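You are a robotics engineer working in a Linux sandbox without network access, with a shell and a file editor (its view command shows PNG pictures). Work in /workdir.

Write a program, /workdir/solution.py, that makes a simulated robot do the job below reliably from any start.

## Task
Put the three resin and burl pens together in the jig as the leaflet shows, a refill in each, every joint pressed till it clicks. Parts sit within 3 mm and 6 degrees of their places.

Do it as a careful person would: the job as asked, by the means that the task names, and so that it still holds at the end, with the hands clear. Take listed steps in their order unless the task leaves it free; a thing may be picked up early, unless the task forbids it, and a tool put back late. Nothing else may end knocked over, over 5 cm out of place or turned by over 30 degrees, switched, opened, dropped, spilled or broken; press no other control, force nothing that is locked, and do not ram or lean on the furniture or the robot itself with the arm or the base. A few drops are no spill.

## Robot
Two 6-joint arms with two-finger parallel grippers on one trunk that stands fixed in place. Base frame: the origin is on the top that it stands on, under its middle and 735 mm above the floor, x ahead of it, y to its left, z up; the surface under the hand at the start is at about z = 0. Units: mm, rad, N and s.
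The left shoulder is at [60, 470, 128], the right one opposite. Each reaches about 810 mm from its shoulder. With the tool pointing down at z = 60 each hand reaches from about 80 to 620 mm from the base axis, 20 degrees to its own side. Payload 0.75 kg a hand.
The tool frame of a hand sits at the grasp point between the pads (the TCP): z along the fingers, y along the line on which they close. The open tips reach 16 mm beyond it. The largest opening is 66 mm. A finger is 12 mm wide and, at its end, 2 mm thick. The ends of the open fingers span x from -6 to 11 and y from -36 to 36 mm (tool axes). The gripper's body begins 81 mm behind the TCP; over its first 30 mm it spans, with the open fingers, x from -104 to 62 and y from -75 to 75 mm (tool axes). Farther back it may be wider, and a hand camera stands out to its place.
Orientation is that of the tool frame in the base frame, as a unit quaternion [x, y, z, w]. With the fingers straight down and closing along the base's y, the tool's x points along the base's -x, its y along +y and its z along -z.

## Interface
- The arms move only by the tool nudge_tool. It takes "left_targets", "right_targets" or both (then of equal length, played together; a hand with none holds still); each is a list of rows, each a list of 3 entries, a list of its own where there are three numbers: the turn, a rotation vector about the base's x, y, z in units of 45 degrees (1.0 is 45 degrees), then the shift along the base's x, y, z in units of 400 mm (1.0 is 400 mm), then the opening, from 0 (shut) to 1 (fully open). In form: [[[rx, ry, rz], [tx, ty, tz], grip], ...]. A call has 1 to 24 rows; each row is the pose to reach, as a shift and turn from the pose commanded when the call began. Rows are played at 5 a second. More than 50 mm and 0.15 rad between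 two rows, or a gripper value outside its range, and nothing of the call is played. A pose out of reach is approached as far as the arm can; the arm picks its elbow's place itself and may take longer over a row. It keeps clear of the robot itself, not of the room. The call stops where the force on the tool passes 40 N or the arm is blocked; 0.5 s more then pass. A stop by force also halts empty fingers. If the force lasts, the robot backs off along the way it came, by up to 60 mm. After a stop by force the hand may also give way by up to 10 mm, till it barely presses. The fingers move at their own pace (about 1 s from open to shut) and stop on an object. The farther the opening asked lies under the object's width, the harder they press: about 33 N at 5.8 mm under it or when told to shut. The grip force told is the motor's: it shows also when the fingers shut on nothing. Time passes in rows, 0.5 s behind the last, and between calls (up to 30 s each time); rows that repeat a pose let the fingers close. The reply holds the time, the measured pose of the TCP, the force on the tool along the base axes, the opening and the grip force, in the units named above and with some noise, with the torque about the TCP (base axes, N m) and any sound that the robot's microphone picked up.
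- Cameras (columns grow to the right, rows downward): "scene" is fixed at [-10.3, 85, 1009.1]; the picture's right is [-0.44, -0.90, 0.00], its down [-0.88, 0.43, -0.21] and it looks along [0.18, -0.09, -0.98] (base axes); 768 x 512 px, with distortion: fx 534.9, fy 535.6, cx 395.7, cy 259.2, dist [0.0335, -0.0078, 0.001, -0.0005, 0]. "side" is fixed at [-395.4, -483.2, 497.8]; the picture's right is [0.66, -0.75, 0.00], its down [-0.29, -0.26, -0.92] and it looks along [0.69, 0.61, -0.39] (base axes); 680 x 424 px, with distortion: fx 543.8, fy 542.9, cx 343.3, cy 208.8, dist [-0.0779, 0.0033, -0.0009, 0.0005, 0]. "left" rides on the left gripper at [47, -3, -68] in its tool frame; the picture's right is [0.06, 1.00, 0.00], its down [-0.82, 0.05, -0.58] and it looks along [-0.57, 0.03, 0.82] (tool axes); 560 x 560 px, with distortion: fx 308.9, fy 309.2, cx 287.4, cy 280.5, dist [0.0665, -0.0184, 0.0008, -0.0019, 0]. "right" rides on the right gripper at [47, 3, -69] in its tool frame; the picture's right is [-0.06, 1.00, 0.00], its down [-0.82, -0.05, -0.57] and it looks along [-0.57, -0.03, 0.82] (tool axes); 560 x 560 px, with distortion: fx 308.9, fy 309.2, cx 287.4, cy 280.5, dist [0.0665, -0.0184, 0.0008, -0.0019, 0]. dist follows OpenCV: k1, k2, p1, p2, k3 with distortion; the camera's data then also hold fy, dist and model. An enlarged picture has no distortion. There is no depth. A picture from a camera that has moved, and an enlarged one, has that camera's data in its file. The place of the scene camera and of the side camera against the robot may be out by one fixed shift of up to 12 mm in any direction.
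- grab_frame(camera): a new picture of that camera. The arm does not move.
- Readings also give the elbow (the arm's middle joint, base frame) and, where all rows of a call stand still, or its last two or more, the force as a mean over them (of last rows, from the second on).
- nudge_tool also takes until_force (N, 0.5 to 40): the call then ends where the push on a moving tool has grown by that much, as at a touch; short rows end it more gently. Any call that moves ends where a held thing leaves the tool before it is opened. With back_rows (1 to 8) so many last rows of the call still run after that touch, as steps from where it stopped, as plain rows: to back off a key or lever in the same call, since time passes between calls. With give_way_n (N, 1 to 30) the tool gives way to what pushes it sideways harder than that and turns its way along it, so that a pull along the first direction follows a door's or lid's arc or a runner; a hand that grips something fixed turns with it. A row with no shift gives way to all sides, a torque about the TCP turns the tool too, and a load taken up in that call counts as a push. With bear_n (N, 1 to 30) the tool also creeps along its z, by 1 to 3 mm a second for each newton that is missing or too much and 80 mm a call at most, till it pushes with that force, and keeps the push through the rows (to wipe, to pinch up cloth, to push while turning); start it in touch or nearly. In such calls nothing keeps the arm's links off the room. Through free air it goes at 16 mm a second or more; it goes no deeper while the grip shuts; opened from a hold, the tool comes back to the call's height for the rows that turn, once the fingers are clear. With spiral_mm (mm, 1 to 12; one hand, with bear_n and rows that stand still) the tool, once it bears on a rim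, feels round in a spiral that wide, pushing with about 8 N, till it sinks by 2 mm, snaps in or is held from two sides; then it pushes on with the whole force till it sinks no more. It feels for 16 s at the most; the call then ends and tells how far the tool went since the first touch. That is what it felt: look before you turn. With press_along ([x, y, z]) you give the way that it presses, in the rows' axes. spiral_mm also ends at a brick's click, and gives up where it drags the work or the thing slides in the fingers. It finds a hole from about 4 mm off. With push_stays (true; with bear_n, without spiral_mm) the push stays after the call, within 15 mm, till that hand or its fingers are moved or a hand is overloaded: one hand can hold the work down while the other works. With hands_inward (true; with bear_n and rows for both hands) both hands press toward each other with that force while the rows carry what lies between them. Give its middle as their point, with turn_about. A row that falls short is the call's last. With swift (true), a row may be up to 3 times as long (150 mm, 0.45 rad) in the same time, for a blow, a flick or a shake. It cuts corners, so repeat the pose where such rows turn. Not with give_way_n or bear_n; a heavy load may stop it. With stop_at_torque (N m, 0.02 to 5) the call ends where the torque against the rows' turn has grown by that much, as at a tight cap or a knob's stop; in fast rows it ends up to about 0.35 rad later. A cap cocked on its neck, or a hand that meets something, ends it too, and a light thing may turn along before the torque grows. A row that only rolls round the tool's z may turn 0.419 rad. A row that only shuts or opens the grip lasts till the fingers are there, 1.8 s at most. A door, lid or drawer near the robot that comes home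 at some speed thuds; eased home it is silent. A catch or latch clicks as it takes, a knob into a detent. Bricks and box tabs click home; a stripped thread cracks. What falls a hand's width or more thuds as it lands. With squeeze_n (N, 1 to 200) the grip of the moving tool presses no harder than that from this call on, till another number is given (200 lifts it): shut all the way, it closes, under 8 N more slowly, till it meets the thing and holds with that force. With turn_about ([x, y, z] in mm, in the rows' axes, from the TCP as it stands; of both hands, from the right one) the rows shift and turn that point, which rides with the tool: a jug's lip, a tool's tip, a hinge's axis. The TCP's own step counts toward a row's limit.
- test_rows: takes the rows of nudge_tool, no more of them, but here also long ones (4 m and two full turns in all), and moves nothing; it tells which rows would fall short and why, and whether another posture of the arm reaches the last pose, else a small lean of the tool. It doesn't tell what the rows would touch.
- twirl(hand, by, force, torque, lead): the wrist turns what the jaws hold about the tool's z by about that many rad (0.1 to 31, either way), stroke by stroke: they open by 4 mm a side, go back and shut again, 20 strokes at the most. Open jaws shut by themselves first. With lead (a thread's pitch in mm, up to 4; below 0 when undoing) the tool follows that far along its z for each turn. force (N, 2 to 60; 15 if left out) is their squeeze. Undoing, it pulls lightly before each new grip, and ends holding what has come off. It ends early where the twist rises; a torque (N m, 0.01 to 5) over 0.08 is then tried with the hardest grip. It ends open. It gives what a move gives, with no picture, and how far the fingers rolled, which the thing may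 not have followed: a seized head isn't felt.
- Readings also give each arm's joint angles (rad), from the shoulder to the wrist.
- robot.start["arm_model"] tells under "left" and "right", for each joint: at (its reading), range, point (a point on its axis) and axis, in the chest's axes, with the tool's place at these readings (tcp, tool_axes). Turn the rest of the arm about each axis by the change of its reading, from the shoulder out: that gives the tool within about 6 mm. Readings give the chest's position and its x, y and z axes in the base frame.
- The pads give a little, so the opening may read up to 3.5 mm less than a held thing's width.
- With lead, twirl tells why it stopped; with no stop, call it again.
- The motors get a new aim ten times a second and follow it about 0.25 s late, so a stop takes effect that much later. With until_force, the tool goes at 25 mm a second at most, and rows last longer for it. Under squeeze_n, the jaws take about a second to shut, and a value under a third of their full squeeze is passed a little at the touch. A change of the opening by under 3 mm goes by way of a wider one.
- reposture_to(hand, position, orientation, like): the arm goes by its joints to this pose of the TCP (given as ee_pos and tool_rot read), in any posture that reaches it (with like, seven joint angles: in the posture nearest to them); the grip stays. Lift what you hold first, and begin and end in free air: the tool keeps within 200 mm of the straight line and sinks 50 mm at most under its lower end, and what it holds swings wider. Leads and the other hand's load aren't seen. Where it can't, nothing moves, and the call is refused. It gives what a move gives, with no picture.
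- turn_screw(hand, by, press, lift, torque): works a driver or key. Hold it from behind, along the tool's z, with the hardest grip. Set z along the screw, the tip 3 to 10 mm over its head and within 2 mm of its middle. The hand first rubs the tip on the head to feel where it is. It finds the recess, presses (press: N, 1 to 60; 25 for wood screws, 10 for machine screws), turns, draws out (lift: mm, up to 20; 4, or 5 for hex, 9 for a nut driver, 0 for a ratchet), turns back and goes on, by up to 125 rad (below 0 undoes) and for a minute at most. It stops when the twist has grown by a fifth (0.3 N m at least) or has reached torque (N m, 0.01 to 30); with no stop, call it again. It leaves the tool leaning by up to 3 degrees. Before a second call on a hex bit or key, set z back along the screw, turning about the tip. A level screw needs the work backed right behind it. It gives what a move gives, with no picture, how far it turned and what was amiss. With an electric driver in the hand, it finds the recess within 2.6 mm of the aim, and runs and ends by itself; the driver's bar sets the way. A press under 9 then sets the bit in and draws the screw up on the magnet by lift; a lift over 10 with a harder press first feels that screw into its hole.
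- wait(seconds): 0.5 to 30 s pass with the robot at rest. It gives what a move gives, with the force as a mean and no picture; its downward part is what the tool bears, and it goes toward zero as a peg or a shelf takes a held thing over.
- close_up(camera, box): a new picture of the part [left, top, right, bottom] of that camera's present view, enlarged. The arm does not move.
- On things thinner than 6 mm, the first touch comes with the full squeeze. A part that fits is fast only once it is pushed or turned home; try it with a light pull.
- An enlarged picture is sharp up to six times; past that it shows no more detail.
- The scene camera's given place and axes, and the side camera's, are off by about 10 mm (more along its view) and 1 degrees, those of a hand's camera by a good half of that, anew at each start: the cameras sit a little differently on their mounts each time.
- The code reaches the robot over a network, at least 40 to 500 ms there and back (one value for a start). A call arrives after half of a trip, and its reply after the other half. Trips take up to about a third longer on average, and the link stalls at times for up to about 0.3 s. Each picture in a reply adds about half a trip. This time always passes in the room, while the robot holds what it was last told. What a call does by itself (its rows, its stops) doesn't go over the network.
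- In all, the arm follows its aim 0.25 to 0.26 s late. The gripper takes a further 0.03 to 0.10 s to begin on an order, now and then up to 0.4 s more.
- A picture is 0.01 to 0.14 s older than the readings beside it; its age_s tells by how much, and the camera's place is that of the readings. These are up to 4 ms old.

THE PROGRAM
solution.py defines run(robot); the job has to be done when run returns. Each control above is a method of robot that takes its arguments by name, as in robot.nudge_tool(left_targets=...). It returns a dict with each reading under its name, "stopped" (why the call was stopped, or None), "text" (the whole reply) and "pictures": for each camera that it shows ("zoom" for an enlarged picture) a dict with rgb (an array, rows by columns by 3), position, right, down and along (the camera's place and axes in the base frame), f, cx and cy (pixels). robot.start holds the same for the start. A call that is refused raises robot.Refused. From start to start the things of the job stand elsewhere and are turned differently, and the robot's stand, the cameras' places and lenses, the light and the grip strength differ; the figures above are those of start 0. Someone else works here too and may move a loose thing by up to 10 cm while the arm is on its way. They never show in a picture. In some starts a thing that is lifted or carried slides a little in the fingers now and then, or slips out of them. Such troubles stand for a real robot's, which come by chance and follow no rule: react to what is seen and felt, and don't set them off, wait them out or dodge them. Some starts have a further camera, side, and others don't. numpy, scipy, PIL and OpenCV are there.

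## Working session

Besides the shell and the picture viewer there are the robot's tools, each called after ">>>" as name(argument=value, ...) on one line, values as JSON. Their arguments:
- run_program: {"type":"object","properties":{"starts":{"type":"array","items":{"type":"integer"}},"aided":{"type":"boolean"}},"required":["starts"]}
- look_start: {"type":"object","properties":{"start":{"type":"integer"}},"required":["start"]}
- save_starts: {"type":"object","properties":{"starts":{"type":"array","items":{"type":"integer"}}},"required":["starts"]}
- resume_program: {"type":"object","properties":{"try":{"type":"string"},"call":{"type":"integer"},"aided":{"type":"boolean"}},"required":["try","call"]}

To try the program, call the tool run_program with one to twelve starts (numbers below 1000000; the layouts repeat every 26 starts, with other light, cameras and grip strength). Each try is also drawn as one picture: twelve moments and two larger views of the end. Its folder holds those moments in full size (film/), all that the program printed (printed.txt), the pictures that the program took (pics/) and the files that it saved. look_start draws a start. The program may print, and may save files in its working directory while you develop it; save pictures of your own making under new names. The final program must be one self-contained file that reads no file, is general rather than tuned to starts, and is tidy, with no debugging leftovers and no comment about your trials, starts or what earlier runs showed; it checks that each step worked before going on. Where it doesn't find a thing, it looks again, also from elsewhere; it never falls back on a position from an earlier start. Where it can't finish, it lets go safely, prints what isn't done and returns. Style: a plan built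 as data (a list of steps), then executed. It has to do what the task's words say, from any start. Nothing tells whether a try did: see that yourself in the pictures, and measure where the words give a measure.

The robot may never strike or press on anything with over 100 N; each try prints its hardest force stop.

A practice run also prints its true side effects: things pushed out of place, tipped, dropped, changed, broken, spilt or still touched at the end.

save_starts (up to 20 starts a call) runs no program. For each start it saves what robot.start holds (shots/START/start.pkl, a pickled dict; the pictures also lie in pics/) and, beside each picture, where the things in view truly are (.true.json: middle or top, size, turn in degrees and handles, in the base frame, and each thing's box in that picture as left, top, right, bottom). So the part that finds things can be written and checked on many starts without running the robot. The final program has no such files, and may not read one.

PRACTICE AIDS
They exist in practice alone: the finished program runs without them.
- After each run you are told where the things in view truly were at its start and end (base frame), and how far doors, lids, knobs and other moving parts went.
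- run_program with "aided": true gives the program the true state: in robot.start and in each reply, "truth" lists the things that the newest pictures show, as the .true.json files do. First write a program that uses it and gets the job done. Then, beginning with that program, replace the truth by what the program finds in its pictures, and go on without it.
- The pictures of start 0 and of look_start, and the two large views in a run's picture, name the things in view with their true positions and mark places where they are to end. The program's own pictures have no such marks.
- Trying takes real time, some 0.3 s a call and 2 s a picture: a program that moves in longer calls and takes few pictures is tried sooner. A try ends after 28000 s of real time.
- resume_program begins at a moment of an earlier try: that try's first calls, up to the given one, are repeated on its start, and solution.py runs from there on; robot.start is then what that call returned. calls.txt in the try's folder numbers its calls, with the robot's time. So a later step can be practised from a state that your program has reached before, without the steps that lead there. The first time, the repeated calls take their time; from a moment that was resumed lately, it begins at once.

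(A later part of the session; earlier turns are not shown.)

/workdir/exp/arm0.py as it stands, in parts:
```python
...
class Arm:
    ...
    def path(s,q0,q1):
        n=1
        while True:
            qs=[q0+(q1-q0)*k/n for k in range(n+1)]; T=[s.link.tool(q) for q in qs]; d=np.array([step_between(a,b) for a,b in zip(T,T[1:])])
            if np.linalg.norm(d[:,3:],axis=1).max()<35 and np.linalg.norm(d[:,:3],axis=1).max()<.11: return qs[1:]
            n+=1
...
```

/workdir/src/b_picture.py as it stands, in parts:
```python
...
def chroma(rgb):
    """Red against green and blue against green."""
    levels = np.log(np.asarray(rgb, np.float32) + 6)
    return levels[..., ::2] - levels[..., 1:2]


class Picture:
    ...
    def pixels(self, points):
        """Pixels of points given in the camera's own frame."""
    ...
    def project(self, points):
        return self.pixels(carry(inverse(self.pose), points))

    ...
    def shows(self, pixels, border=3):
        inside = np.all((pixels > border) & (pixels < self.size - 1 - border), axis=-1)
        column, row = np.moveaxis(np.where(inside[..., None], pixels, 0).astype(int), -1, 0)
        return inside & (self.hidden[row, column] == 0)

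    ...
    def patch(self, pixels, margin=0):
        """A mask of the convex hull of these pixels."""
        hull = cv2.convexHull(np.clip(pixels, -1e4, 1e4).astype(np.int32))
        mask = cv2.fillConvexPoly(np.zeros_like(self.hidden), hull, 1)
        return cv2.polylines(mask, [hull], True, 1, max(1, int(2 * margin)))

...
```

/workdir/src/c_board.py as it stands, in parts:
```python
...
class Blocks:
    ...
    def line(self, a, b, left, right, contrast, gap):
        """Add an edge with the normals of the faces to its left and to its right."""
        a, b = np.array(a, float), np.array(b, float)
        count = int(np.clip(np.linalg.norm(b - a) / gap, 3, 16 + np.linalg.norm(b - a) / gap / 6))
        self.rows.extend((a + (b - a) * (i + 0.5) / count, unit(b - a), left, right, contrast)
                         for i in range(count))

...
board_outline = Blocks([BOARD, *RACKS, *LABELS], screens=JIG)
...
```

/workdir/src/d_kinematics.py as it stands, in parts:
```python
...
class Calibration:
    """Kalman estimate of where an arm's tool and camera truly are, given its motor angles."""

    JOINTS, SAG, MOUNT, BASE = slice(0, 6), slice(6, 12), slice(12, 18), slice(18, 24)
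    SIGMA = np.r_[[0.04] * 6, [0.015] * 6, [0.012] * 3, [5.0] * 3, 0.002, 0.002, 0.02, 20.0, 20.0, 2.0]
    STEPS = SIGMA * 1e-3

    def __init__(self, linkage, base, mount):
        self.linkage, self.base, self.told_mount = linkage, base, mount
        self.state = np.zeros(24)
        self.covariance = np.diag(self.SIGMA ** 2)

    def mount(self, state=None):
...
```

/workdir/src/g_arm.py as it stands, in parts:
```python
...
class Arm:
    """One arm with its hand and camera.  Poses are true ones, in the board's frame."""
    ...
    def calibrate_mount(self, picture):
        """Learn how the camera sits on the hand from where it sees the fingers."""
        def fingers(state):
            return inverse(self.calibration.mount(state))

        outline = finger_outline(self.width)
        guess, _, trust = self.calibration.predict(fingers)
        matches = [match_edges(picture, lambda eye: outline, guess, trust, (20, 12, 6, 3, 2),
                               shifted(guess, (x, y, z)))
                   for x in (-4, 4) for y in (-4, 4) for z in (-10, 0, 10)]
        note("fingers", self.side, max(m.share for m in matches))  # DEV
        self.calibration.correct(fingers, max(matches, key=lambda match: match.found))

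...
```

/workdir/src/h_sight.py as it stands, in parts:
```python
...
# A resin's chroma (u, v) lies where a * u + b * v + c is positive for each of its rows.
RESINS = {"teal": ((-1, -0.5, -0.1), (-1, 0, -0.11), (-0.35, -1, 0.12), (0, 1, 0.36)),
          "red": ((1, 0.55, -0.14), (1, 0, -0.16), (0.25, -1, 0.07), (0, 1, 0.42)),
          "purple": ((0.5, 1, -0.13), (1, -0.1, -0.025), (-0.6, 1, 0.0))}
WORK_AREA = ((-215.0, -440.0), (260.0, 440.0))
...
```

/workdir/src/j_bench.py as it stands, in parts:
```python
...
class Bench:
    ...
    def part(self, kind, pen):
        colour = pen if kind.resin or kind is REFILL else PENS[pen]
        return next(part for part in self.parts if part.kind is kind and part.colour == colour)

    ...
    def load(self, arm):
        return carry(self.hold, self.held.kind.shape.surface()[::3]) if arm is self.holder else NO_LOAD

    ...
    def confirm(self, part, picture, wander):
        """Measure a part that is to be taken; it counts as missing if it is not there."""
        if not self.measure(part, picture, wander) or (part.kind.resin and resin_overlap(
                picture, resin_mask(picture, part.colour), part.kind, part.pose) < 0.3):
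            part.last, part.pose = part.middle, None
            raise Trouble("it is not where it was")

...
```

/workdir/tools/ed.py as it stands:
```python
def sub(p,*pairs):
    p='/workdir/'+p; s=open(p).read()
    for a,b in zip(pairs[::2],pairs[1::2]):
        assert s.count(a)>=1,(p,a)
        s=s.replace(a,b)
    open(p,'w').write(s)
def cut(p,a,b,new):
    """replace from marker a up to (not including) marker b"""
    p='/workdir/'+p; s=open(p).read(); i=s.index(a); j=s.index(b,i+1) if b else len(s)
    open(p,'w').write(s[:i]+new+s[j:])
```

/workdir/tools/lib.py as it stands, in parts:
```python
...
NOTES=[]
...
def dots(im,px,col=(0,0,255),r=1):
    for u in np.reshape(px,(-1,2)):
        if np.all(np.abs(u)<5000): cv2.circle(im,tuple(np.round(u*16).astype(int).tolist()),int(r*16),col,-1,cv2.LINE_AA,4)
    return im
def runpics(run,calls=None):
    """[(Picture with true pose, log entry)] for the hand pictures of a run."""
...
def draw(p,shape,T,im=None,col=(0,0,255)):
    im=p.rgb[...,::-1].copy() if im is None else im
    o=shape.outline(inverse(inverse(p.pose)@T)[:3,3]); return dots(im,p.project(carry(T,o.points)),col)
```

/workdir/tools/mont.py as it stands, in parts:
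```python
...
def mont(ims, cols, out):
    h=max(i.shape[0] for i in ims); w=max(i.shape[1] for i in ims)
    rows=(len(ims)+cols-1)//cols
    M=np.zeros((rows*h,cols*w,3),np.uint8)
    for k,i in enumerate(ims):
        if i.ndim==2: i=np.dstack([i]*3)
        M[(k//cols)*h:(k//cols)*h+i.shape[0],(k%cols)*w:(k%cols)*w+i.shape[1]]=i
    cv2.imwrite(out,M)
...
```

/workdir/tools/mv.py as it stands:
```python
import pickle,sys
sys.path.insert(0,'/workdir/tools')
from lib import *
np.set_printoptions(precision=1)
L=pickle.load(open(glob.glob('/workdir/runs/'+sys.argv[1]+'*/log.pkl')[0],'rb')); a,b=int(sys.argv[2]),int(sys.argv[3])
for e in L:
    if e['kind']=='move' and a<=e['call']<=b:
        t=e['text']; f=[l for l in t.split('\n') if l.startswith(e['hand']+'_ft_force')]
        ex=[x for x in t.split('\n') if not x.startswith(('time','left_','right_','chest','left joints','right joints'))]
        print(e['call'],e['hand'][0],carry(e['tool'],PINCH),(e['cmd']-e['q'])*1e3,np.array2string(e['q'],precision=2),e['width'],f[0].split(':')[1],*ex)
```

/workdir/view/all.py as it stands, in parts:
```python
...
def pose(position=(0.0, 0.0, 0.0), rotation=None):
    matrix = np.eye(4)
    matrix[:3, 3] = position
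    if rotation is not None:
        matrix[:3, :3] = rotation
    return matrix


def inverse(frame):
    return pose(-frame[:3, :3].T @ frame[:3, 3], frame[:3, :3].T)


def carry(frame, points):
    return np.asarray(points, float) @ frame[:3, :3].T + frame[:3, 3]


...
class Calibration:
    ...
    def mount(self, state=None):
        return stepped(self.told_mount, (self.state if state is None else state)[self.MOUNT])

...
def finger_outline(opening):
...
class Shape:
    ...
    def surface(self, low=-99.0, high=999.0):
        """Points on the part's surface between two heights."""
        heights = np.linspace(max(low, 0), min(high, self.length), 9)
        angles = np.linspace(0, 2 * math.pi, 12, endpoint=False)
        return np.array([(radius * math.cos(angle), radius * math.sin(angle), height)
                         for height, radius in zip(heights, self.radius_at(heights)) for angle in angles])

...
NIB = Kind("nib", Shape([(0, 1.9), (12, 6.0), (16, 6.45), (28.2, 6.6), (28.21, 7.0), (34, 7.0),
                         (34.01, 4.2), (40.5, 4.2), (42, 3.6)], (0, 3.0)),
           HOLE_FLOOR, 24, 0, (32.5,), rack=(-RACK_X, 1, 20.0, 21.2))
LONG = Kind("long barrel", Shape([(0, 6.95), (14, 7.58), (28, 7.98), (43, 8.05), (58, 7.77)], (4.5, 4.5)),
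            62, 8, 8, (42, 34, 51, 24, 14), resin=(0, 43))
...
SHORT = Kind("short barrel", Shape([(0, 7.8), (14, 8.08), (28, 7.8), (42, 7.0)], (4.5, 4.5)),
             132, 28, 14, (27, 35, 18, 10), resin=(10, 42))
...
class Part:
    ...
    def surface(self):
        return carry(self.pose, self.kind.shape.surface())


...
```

>>> run_program(starts=[0,1,2,3])

```text
start 0: the program ran to its end; ended at 660 s after 373 calls; force stops 0; side effects: none; picture: runs/028_start0/film.png
truly, at the start (base frame, mm): gold nib middle [217.0, 185.0, 41.0], turned -90.0 degrees; ink refill middle [363.0, -136.0, 71.0], turned -90.0 degrees; silver nib middle [217.0, 237.0, 41.0], turned -90.0 degrees; ink refill middle [364.0, -188.0, 71.0], turned -90.0 degrees; black nib middle [217.0, 289.0, 41.0], turned -90.0 degrees; ink refill middle [364.0, -239.0, 71.0], turned -90.0 degrees; long teal barrel middle [118.0, 171.0, 29.0], turned -33.0 degrees; gold band middle [363.0, 289.0, 38.0], turned -90.0 degrees; short teal barrel middle [410.0, -177.0, 39.0], turned 100.0 degrees; gold clip cap middle [215.0, -187.0, 46.0], turned -90.0 degrees; long red barrel middle [422.0, 290.0, 47.0], turned 25.0 degrees; silver band middle [363.0, 185.0, 38.0], turned -90.0 degrees; short red barrel middle [279.0, -313.0, 21.0], turned 137.0 degrees; silver clip cap middle [215.0, -239.0, 46.0], turned -90.0 degrees; long purple barrel middle [167.0, 58.0, 29.0], turned -35.0 degrees; black band middle [363.0, 237.0, 38.0], turned -90.0 degrees
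truly, at the end (base frame, mm): gold nib middle [271.0, 87.0, 49.0], turned -97.0 degrees; ink refill middle [271.0, 91.0, 111.0], turned -98.0 degrees; silver nib middle [271.0, 25.0, 49.0], turned -99.0 degrees; ink refill middle [364.0, -188.0, 71.0], turned -90.0 degrees; black nib middle [271.0, -37.0, 49.0], turned -118.0 degrees; ink refill middle [364.0, -239.0, 71.0], turned -90.0 degrees; long teal barrel middle [271.0, 90.0, 91.0], turned -26.0 degrees; gold band middle [271.0, 91.0, 128.0], turned -127.0 degrees; short teal barrel middle [410.0, -177.0, 39.0], turned 100.0 degrees; gold clip cap middle [215.0, -187.0, 46.0], turned -90.0 degrees; long red barrel middle [271.0, 25.0, 91.0], turned -13.0 degrees; silver band middle [271.0, 25.0, 129.0], turned -115.0 degrees; short red barrel middle [279.0, -313.0, 21.0], turned 137.0 degrees; silver clip cap middle [215.0, -239.0, 46.0], turned -90.0 degrees; long purple barrel middle [271.0, -37.0, 91.0], turned -53.0 degrees; black band middle [271.0, -37.0, 129.0], turned -115.0 degrees
TROUBLE red refill it is not where it was

start 1: the program ran to its end; ended at 260 s after 132 calls; force stops 0; side effects: none; picture: runs/028_start1/film.png
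truly, at the start (base frame, mm): gold nib middle [217.0, -15.0, 41.0], turned -90.0 degrees; ink refill middle [363.0, -336.0, 71.0], turned -90.0 degrees; silver nib middle [217.0, 37.0, 41.0], turned -90.0 degrees; ink refill middle [364.0, -388.0, 71.0], turned -90.0 degrees; black nib middle [217.0, 89.0, 41.0], turned -90.0 degrees; ink refill middle [364.0, -439.0, 71.0], turned -90.0 degrees; long teal barrel middle [361.0, -237.0, 47.0], turned -101.0 degrees; gold band middle [363.0, 89.0, 38.0], turned -90.0 degrees; short teal barrel middle [185.0, -415.0, 39.0], turned -96.0 degrees; gold clip cap middle [215.0, -387.0, 46.0], turned -90.0 degrees; long red barrel middle [427.0, 114.0, 47.0], turned 81.0 degrees; silver band middle [363.0, -15.0, 38.0], turned -90.0 degrees; short red barrel middle [400.0, -71.0, 39.0], turned 71.0 degrees; silver clip cap middle [215.0, -439.0, 46.0], turned -90.0 degrees; long purple barrel middle [379.0, 162.0, 29.0], turned -177.0 degrees; black band middle [363.0, 37.0, 38.0], turned -90.0 degrees
truly, at the end (base frame, mm): gold nib middle [271.0, -112.0, 49.0], turned -105.0 degrees; ink refill middle [363.0, -336.0, 71.0], turned -90.0 degrees; silver nib middle [271.0, -174.0, 49.0], turned -115.0 degrees; ink refill middle [364.0, -388.0, 71.0], turned -90.0 degrees; black nib middle [271.0, -237.0, 49.0], turned -115.0 degrees; ink refill middle [364.0, -439.0, 71.0], turned -90.0 degrees; long teal barrel middle [361.0, -237.0, 47.0], turned -101.0 degrees; gold band middle [363.0, 89.0, 38.0], turned -90.0 degrees; short teal barrel middle [185.0, -415.0, 39.0], turned -96.0 degrees; gold clip cap middle [215.0, -387.0, 46.0], turned -90.0 degrees; long red barrel middle [427.0, 114.0, 47.0], turned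 81.0 degrees; silver band middle [363.0, -15.0, 38.0], turned -90.0 degrees; short red barrel middle [400.0, -71.0, 39.0], turned 71.0 degrees; silver clip cap middle [215.0, -439.0, 46.0], turned -90.0 degrees; long purple barrel middle [379.0, 162.0, 29.0], turned -177.0 degrees; black band middle [363.0, 37.0, 38.0], turned -90.0 degrees
TROUBLE teal long barrel it is not where it was
TROUBLE teal long barrel it is not where it was
TROUBLE teal long barrel it is not where it was
TROUBLE teal long barrel it is not where it was

start 2: the program ran to its end; ended at 806 s after 393 calls; force stops 0; side effects: none; picture: runs/028_start2/film.png
truly, at the start (base frame, mm): gold nib middle [217.0, 85.0, 41.0], turned -90.0 degrees; ink refill middle [363.0, -236.0, 71.0], turned -90.0 degrees; silver nib middle [217.0, 137.0, 41.0], turned -90.0 degrees; ink refill middle [364.0, -288.0, 71.0], turned -90.0 degrees; black nib middle [217.0, 189.0, 41.0], turned -90.0 degrees; ink refill middle [364.0, -339.0, 71.0], turned -90.0 degrees; long teal barrel middle [389.0, -116.0, 47.0], turned 111.0 degrees; gold band middle [363.0, 189.0, 38.0], turned -90.0 degrees; short teal barrel middle [117.0, -137.0, 21.0], turned -164.0 degrees; gold clip cap middle [215.0, -287.0, 46.0], turned -90.0 degrees; long red barrel middle [350.0, 19.0, 47.0], turned 105.0 degrees; silver band middle [363.0, 85.0, 38.0], turned -90.0 degrees; short red barrel middle [124.0, -20.0, 21.0], turned 67.0 degrees; silver clip cap middle [215.0, -339.0, 46.0], turned -90.0 degrees; long purple barrel middle [395.0, 45.0, 47.0], turned -115.0 degrees; black band middle [363.0, 137.0, 38.0], turned -90.0 degrees
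truly, at the end (base frame, mm): gold nib middle [271.0, -12.0, 49.0], turned -99.0 degrees; ink refill middle [362.0, -236.0, 71.0], turned -90.0 degrees; silver nib middle [271.0, -75.0, 49.0], turned -101.0 degrees; ink refill middle [364.0, -288.0, 71.0], turned -90.0 degrees; black nib middle [271.0, -137.0, 49.0], turned -118.0 degrees; ink refill middle [364.0, -339.0, 71.0], turned -90.0 degrees; long teal barrel middle [271.0, -13.0, 91.0], turned 126.0 degrees; gold band middle [271.0, -13.0, 129.0], turned -114.0 degrees; short teal barrel middle [117.0, -137.0, 21.0], turned -164.0 degrees; gold clip cap middle [215.0, -287.0, 46.0], turned -90.0 degrees; long red barrel middle [271.0, -75.0, 91.0], turned 105.0 degrees; silver band middle [272.0, -75.0, 129.0], turned -92.0 degrees; short red barrel middle [124.0, -20.0, 21.0], turned 67.0 degrees; silver clip cap middle [215.0, -339.0, 46.0], turned -90.0 degrees; long purple barrel middle [271.0, -139.0, 91.0], turned -98.0 degrees; black band middle [363.0, 137.0, 38.0], turned -90.0 degrees
TROUBLE teal long barrel it is not where it was
TROUBLE teal long barrel it is not where it was
TROUBLE black band the grip missed

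start 3: the program ran to its end; ended at 71 s after 36 calls; force stops 0; side effects: none; picture: runs/028_start3/film.png
truly, at the start (base frame, mm): gold nib middle [217.0, 185.0, 41.0], turned -90.0 degrees; ink refill middle [362.0, -136.0, 71.0], turned -90.0 degrees; silver nib middle [217.0, 237.0, 41.0], turned -90.0 degrees; ink refill middle [364.0, -188.0, 71.0], turned -90.0 degrees; black nib middle [217.0, 289.0, 41.0], turned -90.0 degrees; ink refill middle [364.0, -239.0, 71.0], turned -90.0 degrees; long teal barrel middle [362.0, -45.0, 47.0], turned 9.0 degrees; gold band middle [363.0, 289.0, 38.0], turned -90.0 degrees; short teal barrel middle [220.0, -317.0, 7.0], turned -12.0 degrees; gold clip cap middle [215.0, -187.0, 46.0], turned -90.0 degrees; long red barrel middle [417.0, 189.0, 47.0], turned 124.0 degrees; silver band middle [363.0, 185.0, 38.0], turned -90.0 degrees; short red barrel middle [152.0, -209.0, 21.0], turned -82.0 degrees; silver clip cap middle [215.0, -239.0, 46.0], turned -90.0 degrees; long purple barrel middle [297.0, 375.0, 7.0], turned 0.0 degrees; black band middle [363.0, 237.0, 38.0], turned -90.0 degrees
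truly, at the end (base frame, mm): gold nib middle [216.0, 185.0, 41.0], turned -83.0 degrees; ink refill middle [362.0, -136.0, 71.0], turned -90.0 degrees; silver nib middle [217.0, 237.0, 41.0], turned -90.0 degrees; ink refill middle [364.0, -188.0, 71.0], turned -90.0 degrees; black nib middle [217.0, 289.0, 41.0], turned -90.0 degrees; ink refill middle [364.0, -239.0, 71.0], turned -90.0 degrees; long teal barrel middle [362.0, -45.0, 47.0], turned 9.0 degrees; gold band middle [363.0, 289.0, 38.0], turned -90.0 degrees; short teal barrel middle [220.0, -317.0, 7.0], turned -12.0 degrees; gold clip cap middle [215.0, -187.0, 46.0], turned -90.0 degrees; long red barrel middle [417.0, 189.0, 47.0], turned 124.0 degrees; silver band middle [363.0, 185.0, 38.0], turned -90.0 degrees; short red barrel middle [152.0, -209.0, 21.0], turned -82.0 degrees; silver clip cap middle [215.0, -239.0, 46.0], turned -90.0 degrees; long purple barrel middle [297.0, 375.0, 7.0], turned 0.0 degrees; black band middle [363.0, 237.0, 38.0], turned -90.0 degrees
TROUBLE gold nib the grip missed
```

```bash
cd /workdir; echo "### 0"; awk '/teal refill cpu/{f=1} f' runs/028_start0/out.txt | cut -c1-150; echo "### 1"; grep -v "settle\|look\|nib" runs/028_start1/out.txt | cut -c1-150 | head -40; echo "### 3"; tail -12 runs/028_start3/out.txt | cut -c1-150; echo "### 2"; tail -10 runs/028_start2/out.txt | cut -c1-150
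```

```text
### 0
== checkpoint 326 teal refill cpu 29
   take teal refill right (91, 36, 0) roll 75 cost 1.69
   look 332 right 98/111 [ 0. -0. -0.] [-0.1 -0.5  0.3]
   fit 332 teal refill 91/115 [  72.1 -161.5   22. ] axis [-0.3 -0.5] moved [-1.3 -2.3 -0. ]
   fit 334 teal refill 54/115 [  71.6 -161.9   22.2] axis [-0.1  0.1] moved [-0.2  0.6  0.2]
   settle 336 [ 0.2 -0.5 -0.7]
   width 3.9 hold error [-0.6 -0.5 -0.7]
== checkpoint 338 teal refill held cpu 30
   put roll 70 cost 0.0
   look 340 right 286/321 [-0. -0.  0.] [0.2 0.1 0. ]
   fit 341 held teal refill 57/131 [ 26.5 -20.8 180.2] axis [3.7 8.9] change [ 0.1 -2.4 -0. ] [1.6 0.2 0.9]
   fit 341 jig 53/64 [0.  0.2 0. ] axis [0. 0.] 0.1
   fit 342 gold band 149/172 [-19.3  62.2 111.4] axis [-0.  0.] moved [ 0.  -0.4 -0.1]
   put roll 70 cost 0.0
   fit 344 held teal refill 41/86 [-20.1  64.  161.7] axis [ 0.  -0.1] change [0.1 0.1 0. ] [-0.3  0.1  0.5]
   fit 344 gold band 29/43 [-19.2  62.3 111.5] axis [-0.1 -0. ] moved [0.1 0.1 0. ]
   fit 346 held teal refill 43/86 [-19.8  63.7 147.6] axis [0.3 0.4] change [-0.   0.1 -0. ] [-0.1 -0.   0.1]
   fit 346 gold band 67/86 [-18.9  62.4 111.5] axis [-0.1 -0.1] moved [0.2 0.1 0. ]
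   settle 346 [ 0.8 -1.4  0.9]
   settle 347 [0.5 1.1 1.3]
   settle 348 [-0.5 -0.6 -1.5]
   settle 349 [ 0.3  1.1 -0.7]
   settle 350 [ 0.2 -0.6 -0.7]
   dip [ 0.5  1.4 85.5]
   dip [ 1.3  2.5 85.2]
   fit 355 held teal refill 41/86 [-19.1  66.6 147.3] axis [ 0.3 -0.1] change [ 0. -0. -0.] [-0.   0.1  0.3]
   fit 355 gold band 70/84 [-18.7  64.4 111.5] axis [-0.   1.3] moved [ 0.2  2.8 -0. ]
   fit 357 held teal refill 40/86 [-19.3  65.3 151.6] axis [0.2 1.3] change [ 0.  0. -0.] [-0.   0.   0.1]
   fit 357 gold band 69/81 [-19.   62.1 111.5] axis [-0.2  0.1] moved [-0.4 -3.1  0.1]
   settle 357 [ 0.1 -3.2 -3.1]
   settle 358 [-0.6 -1.3  0.4]
   settle 359 [0.9 1.3 1.7]
   settle 360 [-0.4 -0.5  0.7]
   dip [-0.3 -0.8 73. ]
   ! call 363 ['heard: pop'] None
   lowered [-1.6  2.9 10.7]
== checkpoint 367 red refill cpu 30
   take red refill right (91, 24, 0) roll 45 cost 0.97
   look 371 right 185/204 [-0. -0.  0.] [-0.  -0.1 -0.4]
   fit 371 red refill 96/115 [  73.2 -212.4   22. ] axis [ 1.3 -1.2] moved [ 2.4 -2.5 -0. ]
   fit 373 red refill 34/115 [  72.9 -212.6   22.3] axis [ 1.6 -1.2] moved [ 0.2 -0.1  0.2]
TROUBLE red refill it is not where it was
== checkpoint 373 trouble cpu 31
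### 1
   fingers left 0.9827586206896551
   fingers right 1.0
   board 692 816
   fit 5 jig 57/82 [-0.1  0.7  0. ] axis [-0. -0.] 0.4
   spot purple short barrel 0.8 [  46.7 -240.1   30. ] (array([  33.9, -245.9,   39.1]), 0)
   spot red long barrel 0.0 [  60.7 -236.6   30. ] (array([  47.5, -240.2,   46.9]), 0)
   spot red long barrel 0.0 [  27.9 -248.9   30. ] (array([  50.1, -237.8,   26.1]), 92)
   spot teal short barrel 0.64 [-100.6 -232.3   30. ] (array([-104.3, -238.7,   38.8]), 0)
   fit 11 jig 172/214 [0.2 0.3 0.2] axis [-0.1 -0. ] -0.0
   spot teal short barrel 0.88 [-102.9 -248.    30. ] (array([-104.8, -240. ,   39.2]), 0)
   spot teal long barrel 0.76 [ 76.7 -60.6  30. ] (array([ 71.9, -61.6,  46.9]), 0)
   fit 15 jig 149/198 [ 0.3 -0.3 -0.1] axis [-0.1 -0. ] 0.0
   spot red short barrel 0.75 [123.7 103.5  30. ] (array([111.1, 104.1,  38.7]), 0)
   fit 20 jig 30/47 [ 0.7 -1.7  0.1] axis [ 0. -0.] -0.1
   spot purple long barrel 0.84 [ 77.9 335.1  30. ] (array([ 90.3, 335.6,  29.1]), 0)
   spot red long barrel 0.9 [145.9 286.1  30. ] (array([138.5, 287.5,  47. ]), 0)
   width 11.5 hold error [-0.2 -0.3 -0.5]
   put roll 60 cost 0.2
   fit 36 jig 84/100 [0.  0.  0.1] axis [0. 0.] 0.0
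   put roll 60 cost 0.33
   dip [-1.  -2.8 15.5]
   lowered [-0.2 -0.9  1.3]
   stands [ 0.1 -0.   0.3]
   width 11.5 hold error [ 0.2 -0.9  0.3]
   put roll 50 cost 0.3
   fit 62 jig 139/155 [ 0.1  0.1 -0.1] axis [-0.   0.1] 0.0
   put roll 50 cost 0.39
   dip [-1.8 -1.9 15.3]
   lowered [-0.6 -0.9  1.6]
   stands [0.  0.1 0.4]
   width 11.5 hold error [-0.9 -0.2 -0.7]
   put roll 50 cost 0.29
   fit 96 jig 207/243 [ 0.2  0.3 -0.1] axis [-0.1 -0. ] -0.0
   put roll 50 cost 0.3
   dip [-1.4 -1.4 15.6]
   lowered [-0.5 -1.1  0.3]
   stands [-0.2 -0.5  0.1]
== checkpoint 110 teal long barrel cpu 18
   take teal long barrel right (42, 0, 0) roll 45 cost 0.02
   fit 114 teal long barrel 92/151 [ 71.4 -62.   17.6] axis [0.  0.2] moved [-0.6 -0.3 -0.3]
### 3
   spot purple long barrel 0.99 [ -5.2 342.4  30. ] (array([  6.9, 350.3,   7.6]), 90)
   colours {('nib', 160.0): array([131.,  97.,  36.], dtype=float32), ('nib', 212.0): array([153., 150., 145.], dtype=float32), ('nib', 264.0): array(
== checkpoint 25 gold nib cpu 14
   take gold nib left (32.5, 0, 0) roll -60 cost 0.29
   look 28 left 324/411 [ 0.5 -0.3 -0.1] [-4.5  2.2  0.9]
   fit 28 gold nib 75/124 [-73.3 163.   19.9] axis [-0.1  0.3] moved [-0.4  3.2 -0.1]
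   fit 30 gold nib 106/121 [-72.6 161.2  20.7] axis [0.  0.1] moved [ 0.8 -2.   0.8]
   settle 32 [ 0.7 -0.9  1.1]
   settle 33 [-0.6 -0.   0.6]
   width 7.0 hold error [-0.2 -0.5  0.6]
TROUBLE gold nib the grip missed
== checkpoint 36 trouble cpu 15
### 2
   stands [ 0.6 -0.3 -0.9]
== checkpoint 382 black band cpu 32
   take black band left (15.5, 36, 0) roll -90 cost 2.37
   look 386 left 363/442 [ 0.1 -0.  -0.1] [ 0.1  0.2 -0.1]
   fit 386 black band 107/181 [ 73.  212.4  20.9] axis [0.1 0.5] moved [ 0.1  0.7 -0.1]
   fit 388 black band 148/166 [ 73.3 211.4  20.1] axis [0.  0.4] moved [ 0.3 -1.  -0.8]
   settle 390 [ 0.5 -0.3  1.1]
   width 27.9 hold error [0.4 0.5 1.1]
TROUBLE black band the grip missed
== checkpoint 393 trouble cpu 33
```

```bash
cd /workdir && grep "fingers\|look" runs/028_start3/out.txt; python3 tools/mv.py 028_start0 358 368; cat > /tmp/a.py <<'EOF'
import sys; sys.path.insert(0,'/workdir/tools')
from lib import *
ims=[]
for run,c in (('028_start3',28),('028_start3',30),('028_start0',34)):
    for p,e in runpics(run,{c}):
        im=p.rgb[...,::-1].copy(); o=finger_outline(e['width']); dots(im,p.pixels(carry(inverse(e['mount']),o.points)),(0,255,255))
        if e['box'] is None:
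            o=board_outline(p.pose[:3,3]); px=p.project(o.points); dots(im,px[p.shows(px)],(0,200,0))
        for n,T in e['fits']: draw(p,NIB.shape,T,im)
        print(run,c,e['mount'][:3,3],e['width'])
        ims.append(cv2.resize(im,(560,560)))
cv2.imwrite('view/m.png',np.hstack(ims))
EOF
python3 /tmp/a.py
```

```text
   fingers left 0.5391304347826087
   fingers right 0.9819819819819819
   look 6 right 226/240 [ 1.  -1.3 -2.7] [  8.  -20.9  -1.1]
   look 10 right 251/261 [-0. -0. -0.] [-1.2  0.7  2.9]
   look 19 left 406/435 [ 0.9 -5.2 -2.3] [ 15.5 -28.9   8.4]
   look 24 left 283/297 [ 0.6 -0.3  0.2] [-3.2 -2.8  3.6]
   look 28 left 324/411 [ 0.5 -0.3 -0.1] [-4.5  2.2  0.9]
358 r [-17.2  69.3 237.7] [  1.5 -19.5  -4.5   1.5 -12.1   0.6] [ 1.22  0.51  0.86 -0.02  1.19  0.01] 3.9  [-1.6, -7.5, -4.0]
359 r [-18.1  67.7 236.3] [  1.8 -21.2  -2.1  -0.7 -11.6   0.8] [ 1.22  0.51  0.86 -0.01  1.2   0.01] 3.9  [-1.6, -3.8, -2.8]
360 r [-17.3  68.9 237.4] [  1.2 -21.   -7.9   3.8  -1.1   0.3] [ 1.22  0.51  0.86 -0.02  1.19  0.01] 3.9  [-0.3, -0.6, -0.3]
362 r [-17.2  69.9 223.9] [  0.8 -23.2  -7.6   4.   -7.9  -0.2] [ 1.22  0.54  0.86 -0.02  1.2   0.01] 3.9  [-1.2, -5.7, -2.5]
363 r [-19.8  67.7 170.4] [ -3.7 -37.6  -1.4  -1.8  -5.1  -0.3] [ 1.22  0.47  1.15 -0.    0.93  0.01] 3.9  [4.4, 11.8, 2.1] heard: pop
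364 r [-19.2  66.9 162. ] [ -0.2 -17.6  -4.2  -7.2  -0.    5. ] [ 1.22  0.45  1.23  0.    0.84 -0.  ] 3.9  [1.6, 4.1, 4.3]
365 r [-19.1  66.9 161.7] [ -0.  -17.9  -4.8  -7.3   0.8   5.2] [ 1.22  0.45  1.23  0.    0.83 -0.  ] 17.2  [1.6, 4.2, 2.5]
366 r [-25.2  52.  178.6] [  0.2 -27.6  -6.9  -2.7  -9.9   0.7] [ 1.22  0.39  1.26  0.01  0.88 -0.  ] 17.2  [-0.1, -0.7, -1.8]
028_start3 28 [ 43.5   -2.25 -59.57] 26.9
028_start3 30 [ 43.5   -2.25 -59.57] 26.9
028_start0 34 [ 45.57   0.87 -67.21] 26.9
```

View /workdir/view/m.png

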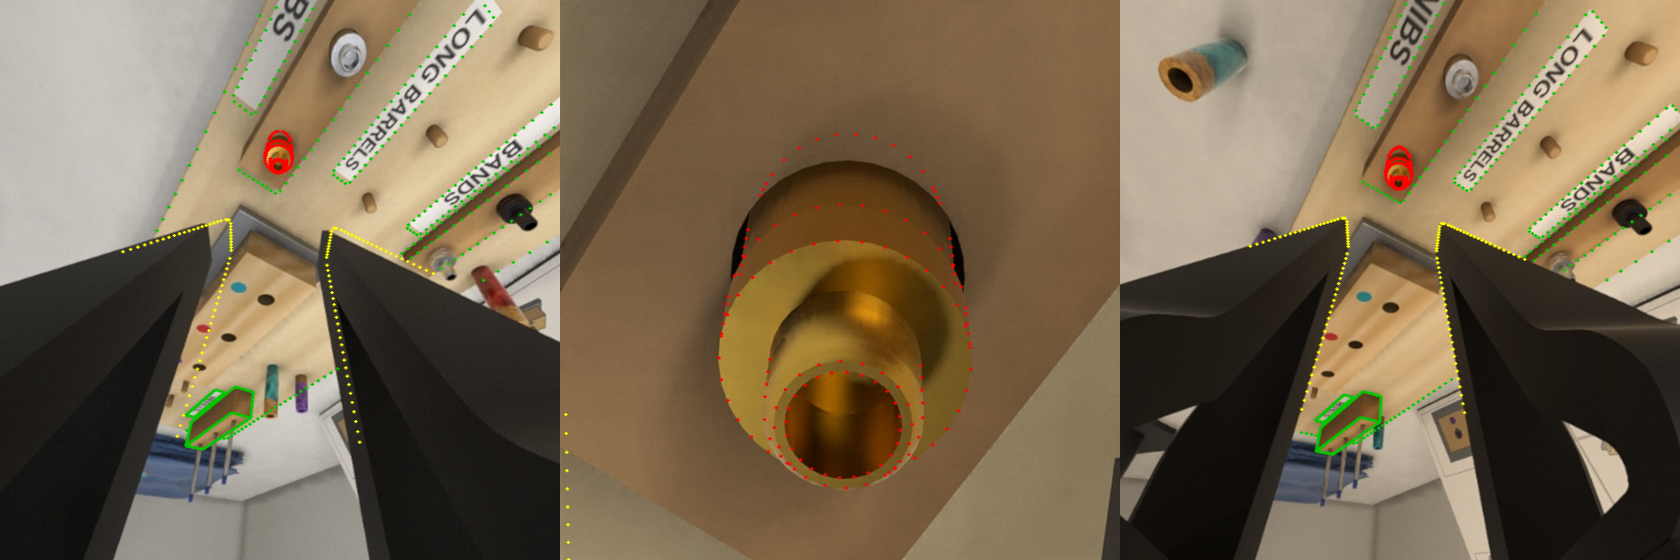

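```bash
cd /workdir && cat > tools/fing.py <<'EOF'
from lib import *
class R: pass
ims=[]
for s in range(40):
    st=pickle.load(open(f'/workdir/shots/{s}/start.pkl','rb')); r=R(); r.start=st; line=f'{s:2d}'
    for side in('left','right'):
        NOTES.clear(); a=Arm(r,side); sh=[n for n in NOTES if n[0]=='fingers'][-1][2]; m=a.calibration.state[12:18]
        line+=f' | {sh:.2f} '+np.array2string(np.r_[np.degrees(m[:3]),m[3:]],precision=1)
        if sh<0.9 or (s,side)==(0,'left'):
            im=a.lens.rgb[...,::-1].copy(); dots(im,a.lens.pixels(carry(inverse(a.calibration.mount()),finger_outline(a.width).points)),(0,255,255)); cv2.putText(im,f'{s} {side}',(5,25),0,.9,(0,0,255),2); ims.append(im[::1])
    if min(float(x.split()[0]) for x in line.split('|')[1:])<0.95 or s<6: print(line)
if ims: mont([cv2.resize(i,(400,400),interpolation=cv2.INTER_AREA) for i in ims[:8]],4,'/workdir/view/m.png')
EOF
cd tools && python3 fing.py
```

```text
 0 | 1.00 [0.3 0.6 0.4 3.8 0.9 2.4] | 0.98 [ 0.4  0.   0.6  4.2  2.5 -2.3]
 1 | 0.98 [-0.1  0.4 -0.3  3.   2.  -3.4] | 1.00 [  0.2  -0.4  -0.4  -1.1   5.6 -16.5]
 2 | 1.00 [-0.2 -0.  -0.3 -2.1  0.9 -0.4] | 1.00 [-0.2  0.1  0.1  2.9 -3.1 -0.1]
 3 | 0.54 [ 0.8  0.5 -1.   1.7 -0.5  9.6] | 0.98 [-0.2 -0.6 -0.1 -2.5  2.4 14.6]
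 4 | 0.98 [ 0.4  0.3 -0.3 -0.3  3.  10.1] | 1.00 [  0.5   0.3   0.1   0.8  -6.5 -12. ]
 5 | 0.98 [-0.1  0.1 -0.9 -3.4 -0.8  2.3] | 0.99 [0.2 1.  0.  8.5 0.4 2.3]
```

View /workdir/view/m.png

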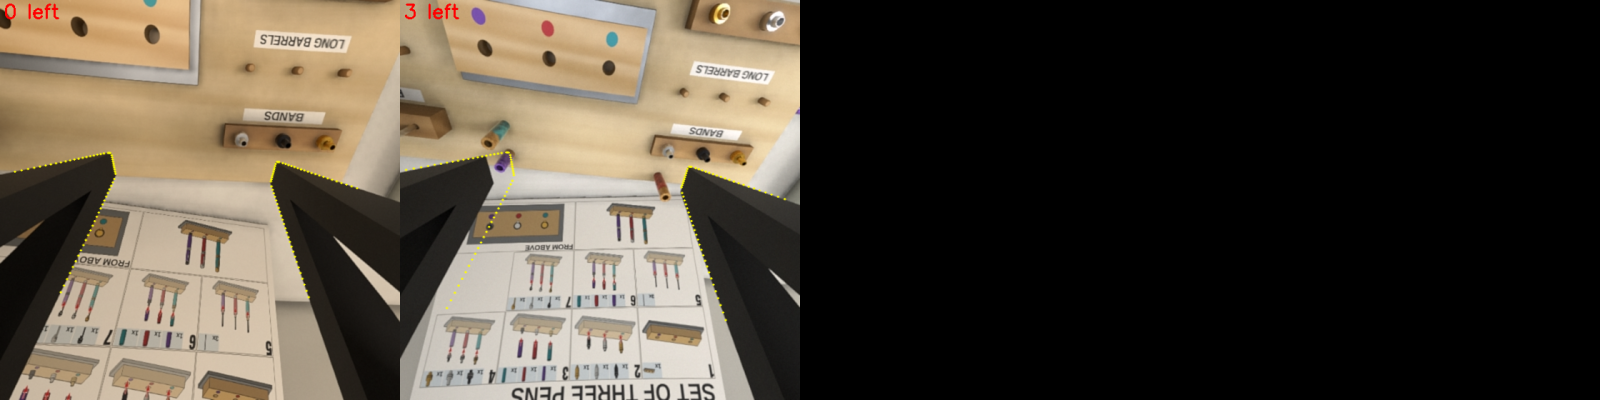

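```bash
cd /workdir && python3 - <<'EOF'
import sys; sys.path.insert(0,'tools')
from ed import *
sub('src/d_kinematics.py','[0.012] * 3, [5.0] * 3, 0.002','[0.012] * 3, 5, 5, 10, 0.002')
sub('src/g_arm.py','for x in (-4, 4) for y in (-4, 4) for z in (-10, 0, 10)]','for x in (-8, 0, 8) for y in (-8, 0, 8) for z in range(-28, 29, 7)]')
EOF
cd tools && time python3 fing.py && cd .. && cat > tools/chr.py <<'EOF'
from lib import *
H={k:np.zeros((200,200)) for k in('teal','red','purple','burl','bg')}
def add(k,c,w=1.0):
    H[k]+=np.histogram2d(c[:,1],c[:,0],200,[[-1,1],[-1,1]])[0]*w/max(len(c),1)
for run in sys.argv[1:]:
    for p,e in runpics(run):
        if e.get('score',1)<0.5: continue
        soft=chroma(cv2.GaussianBlur(p.smooth,(0,0),0.5+p.focal[0]/1000)); ok=(p.hidden==0)&(p.smooth.max(-1)>35)
        for name,T in e['fits']:
            if 'barrel' not in name or 'held' in name: continue
            k=LONG if 'long' in name else SHORT; col=name.split()[0]
            lo,hi=k.resin; sc=(0.8,0.8,1)
            res=p.patch(p.project(carry(T,k.shape.surface(lo+4,hi-4)*sc))); b=(hi-4,k.shape.length) if lo==0 else (0,lo+4)
            toward=carry(inverse(T),p.pose[:3,3])[2]-np.mean(k.resin)
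            burl=p.patch(p.project(carry(T,k.shape.surface(*b))))
            if toward*(np.mean(b)-np.mean(k.resin))>0: res&=1-burl
            if k is SHORT: res&=1-p.patch(p.project(carry(T,k.shape.surface(41.9,42)*(0.6,0.6,1))))
            add(col,soft[(res>0)&ok])
            if k is LONG and toward>0: add('burl',soft[(p.patch(p.project(carry(T,k.shape.surface(50,58)*sc)))>0)&ok])
            if e['box'] is not None:
                whole=p.patch(p.project(carry(T,k.shape.surface())),8); add('bg',soft[(whole==0)&ok][::7])
ims=[]
for k,h in H.items():
    im=cv2.applyColorMap(np.clip(np.log1p(h/h.sum()*3e4)*45,0,255).astype(np.uint8),cv2.COLORMAP_INFERNO); im=cv2.resize(im,(800,800),interpolation=cv2.INTER_NEAREST)
    v,u=np.mgrid[-1:1:800j,-1:1:800j]
    for c,rows in RESINS.items():
        rows=np.array(rows); m=((np.dstack([u,v])@rows[:,:2].T+rows[:,2]).min(-1)>0).astype(np.uint8)
        cv2.drawContours(im,cv2.findContours(m,cv2.RETR_LIST,cv2.CHAIN_APPROX_NONE)[0],-1,(0,255,0),1)
        print(k,c,round((cv2.resize(m,(200,200))*h).sum()/h.sum(),3),end='; ')
    print()
    for t in range(0,801,40): cv2.line(im,(t,397),(t,403),(255,255,255)); cv2.line(im,(397,t),(403,t),(255,255,255))
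    im=im[130:620,140:700].copy(); cv2.putText(im,k,(5,20),0,.7,(255,255,255),2); ims.append(im)
mont(ims,3,'/workdir/view/m.png')
EOF
cd tools && python3 chr.py 028_start0 028_start1 028_start2 028_start3
```

```text
 0 | 1.00 [0.3 0.6 0.4 3.8 0.9 2.4] | 0.99 [ 0.4  0.   0.6  4.2  2.4 -2.3]
 1 | 0.99 [-0.1  0.5 -0.3  3.   2.  -3.4] | 1.00 [  0.2  -0.4  -0.4  -1.1   5.7 -16.5]
 2 | 1.00 [-0.2 -0.  -0.3 -2.1  0.9 -0.4] | 1.00 [-0.2  0.1  0.1  2.8 -3.1 -0.1]
 3 | 1.00 [-0.1  0.7  0.4  4.3 -4.2 18.4] | 0.98 [-0.2 -0.6 -0.1 -2.5  2.4 14.7]
 4 | 0.98 [ 0.4  0.3 -0.3 -0.3  3.  10.1] | 1.00 [  0.5   0.3   0.2   0.8  -6.4 -12. ]
 5 | 0.98 [-0.1  0.1 -0.9 -3.4 -0.8  2.3] | 0.99 [0.2 1.  0.  8.5 0.4 2.3]
teal teal 0.758; teal red 0.0; teal purple 0.0; 
red teal 0.0; red red 0.942; red purple 0.0; 
purple teal 0.0; purple red 0.078; purple purple 0.856; 
burl teal 0.001; burl red 0.008; burl purple 0.0; 
bg teal 0.003; bg red 0.004; bg purple 0.004; 
real	1m50.037s
user	1m43.068s
sys	0m0.232s
```

View /workdir/view/m.png

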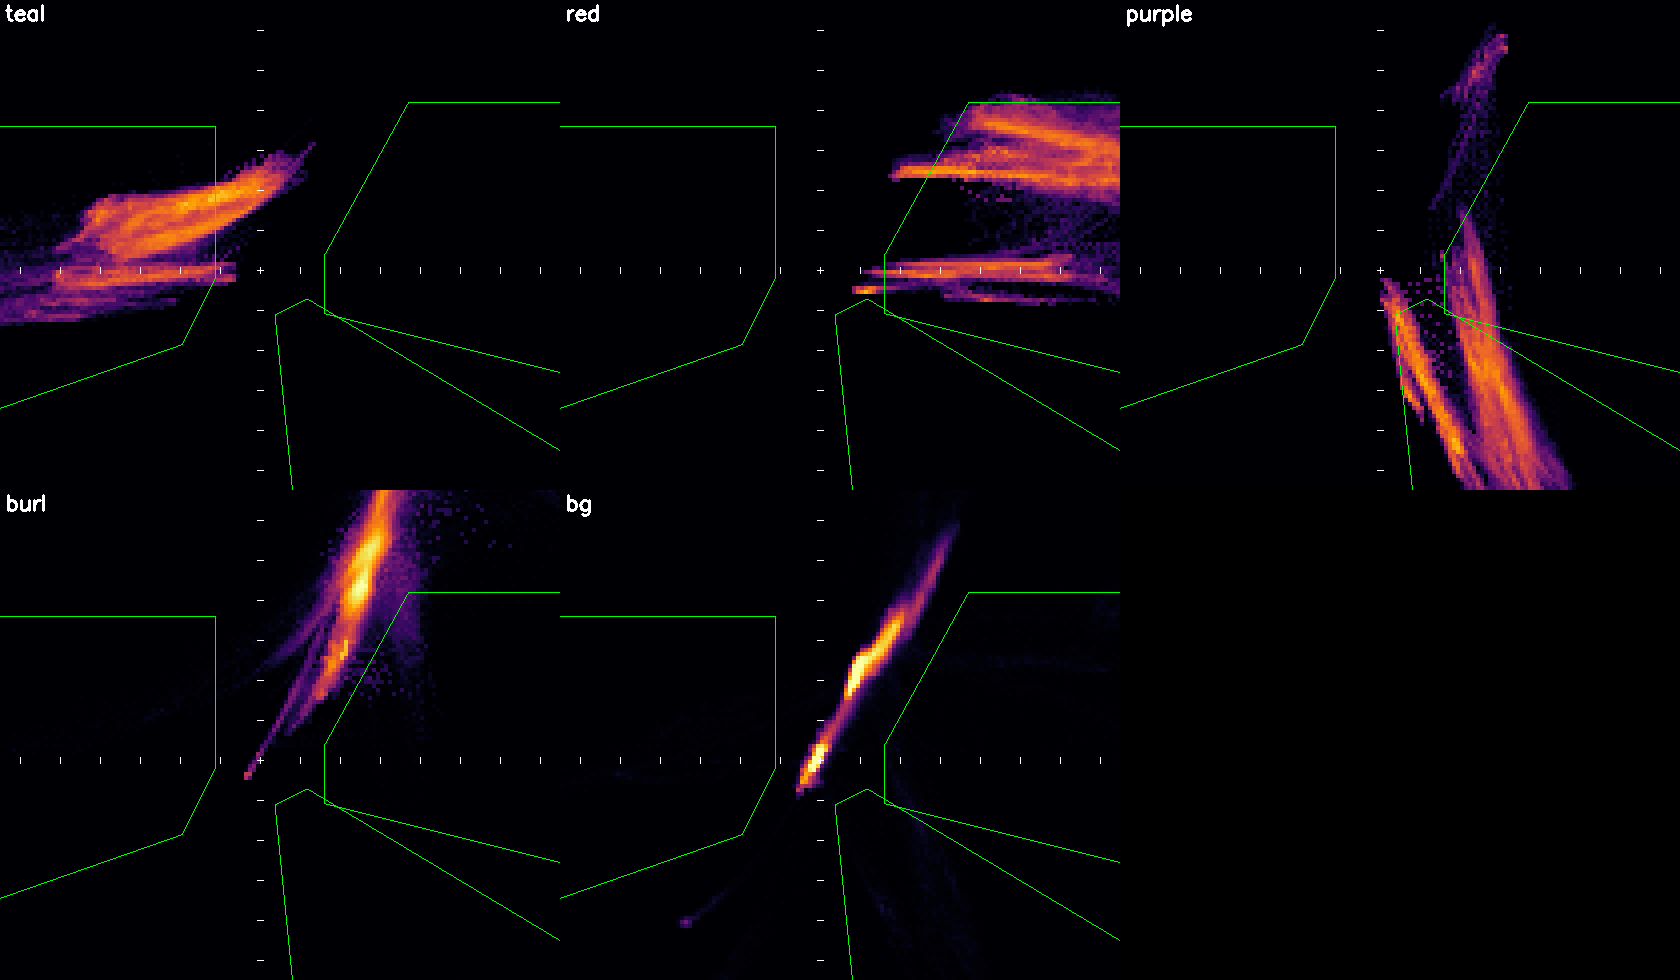

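```bash
cd /workdir && python3 - <<'EOF'
import sys; sys.path.insert(0,'tools')
from ed import *
sub('src/h_sight.py','((-1, -0.5, -0.1), (-1, 0, -0.11), (-0.35, -1, 0.12), (0, 1, 0.36))','((-1, -0.46, -0.07), (-1, 0, 0.03), (-0.35, -1, 0.08), (0, 1, 0.33))',
 '((1, 0.55, -0.14), (1, 0, -0.16), (0.25, -1, 0.07), (0, 1, 0.42))','((1, 0.5, -0.13), (1, 0, -0.15), (0.25, -1, 0.02), (0, 1, 0.42))',
 '((0.5, 1, -0.13), (1, -0.1, -0.025), (-0.6, 1, 0.0))','((0.5, 1, -0.11), (1, -0.1, -0.01), (-0.6, 1, 0.05))')
sub('src/j_bench.py','part.kind, part.pose) < 0.3','part.kind, part.pose) < 0.15')
EOF
python3 tools/ov.py 028_start0 -s420 -c4 334 341 r341 344 346 r351 355 r373
```

```text
(no output)
```

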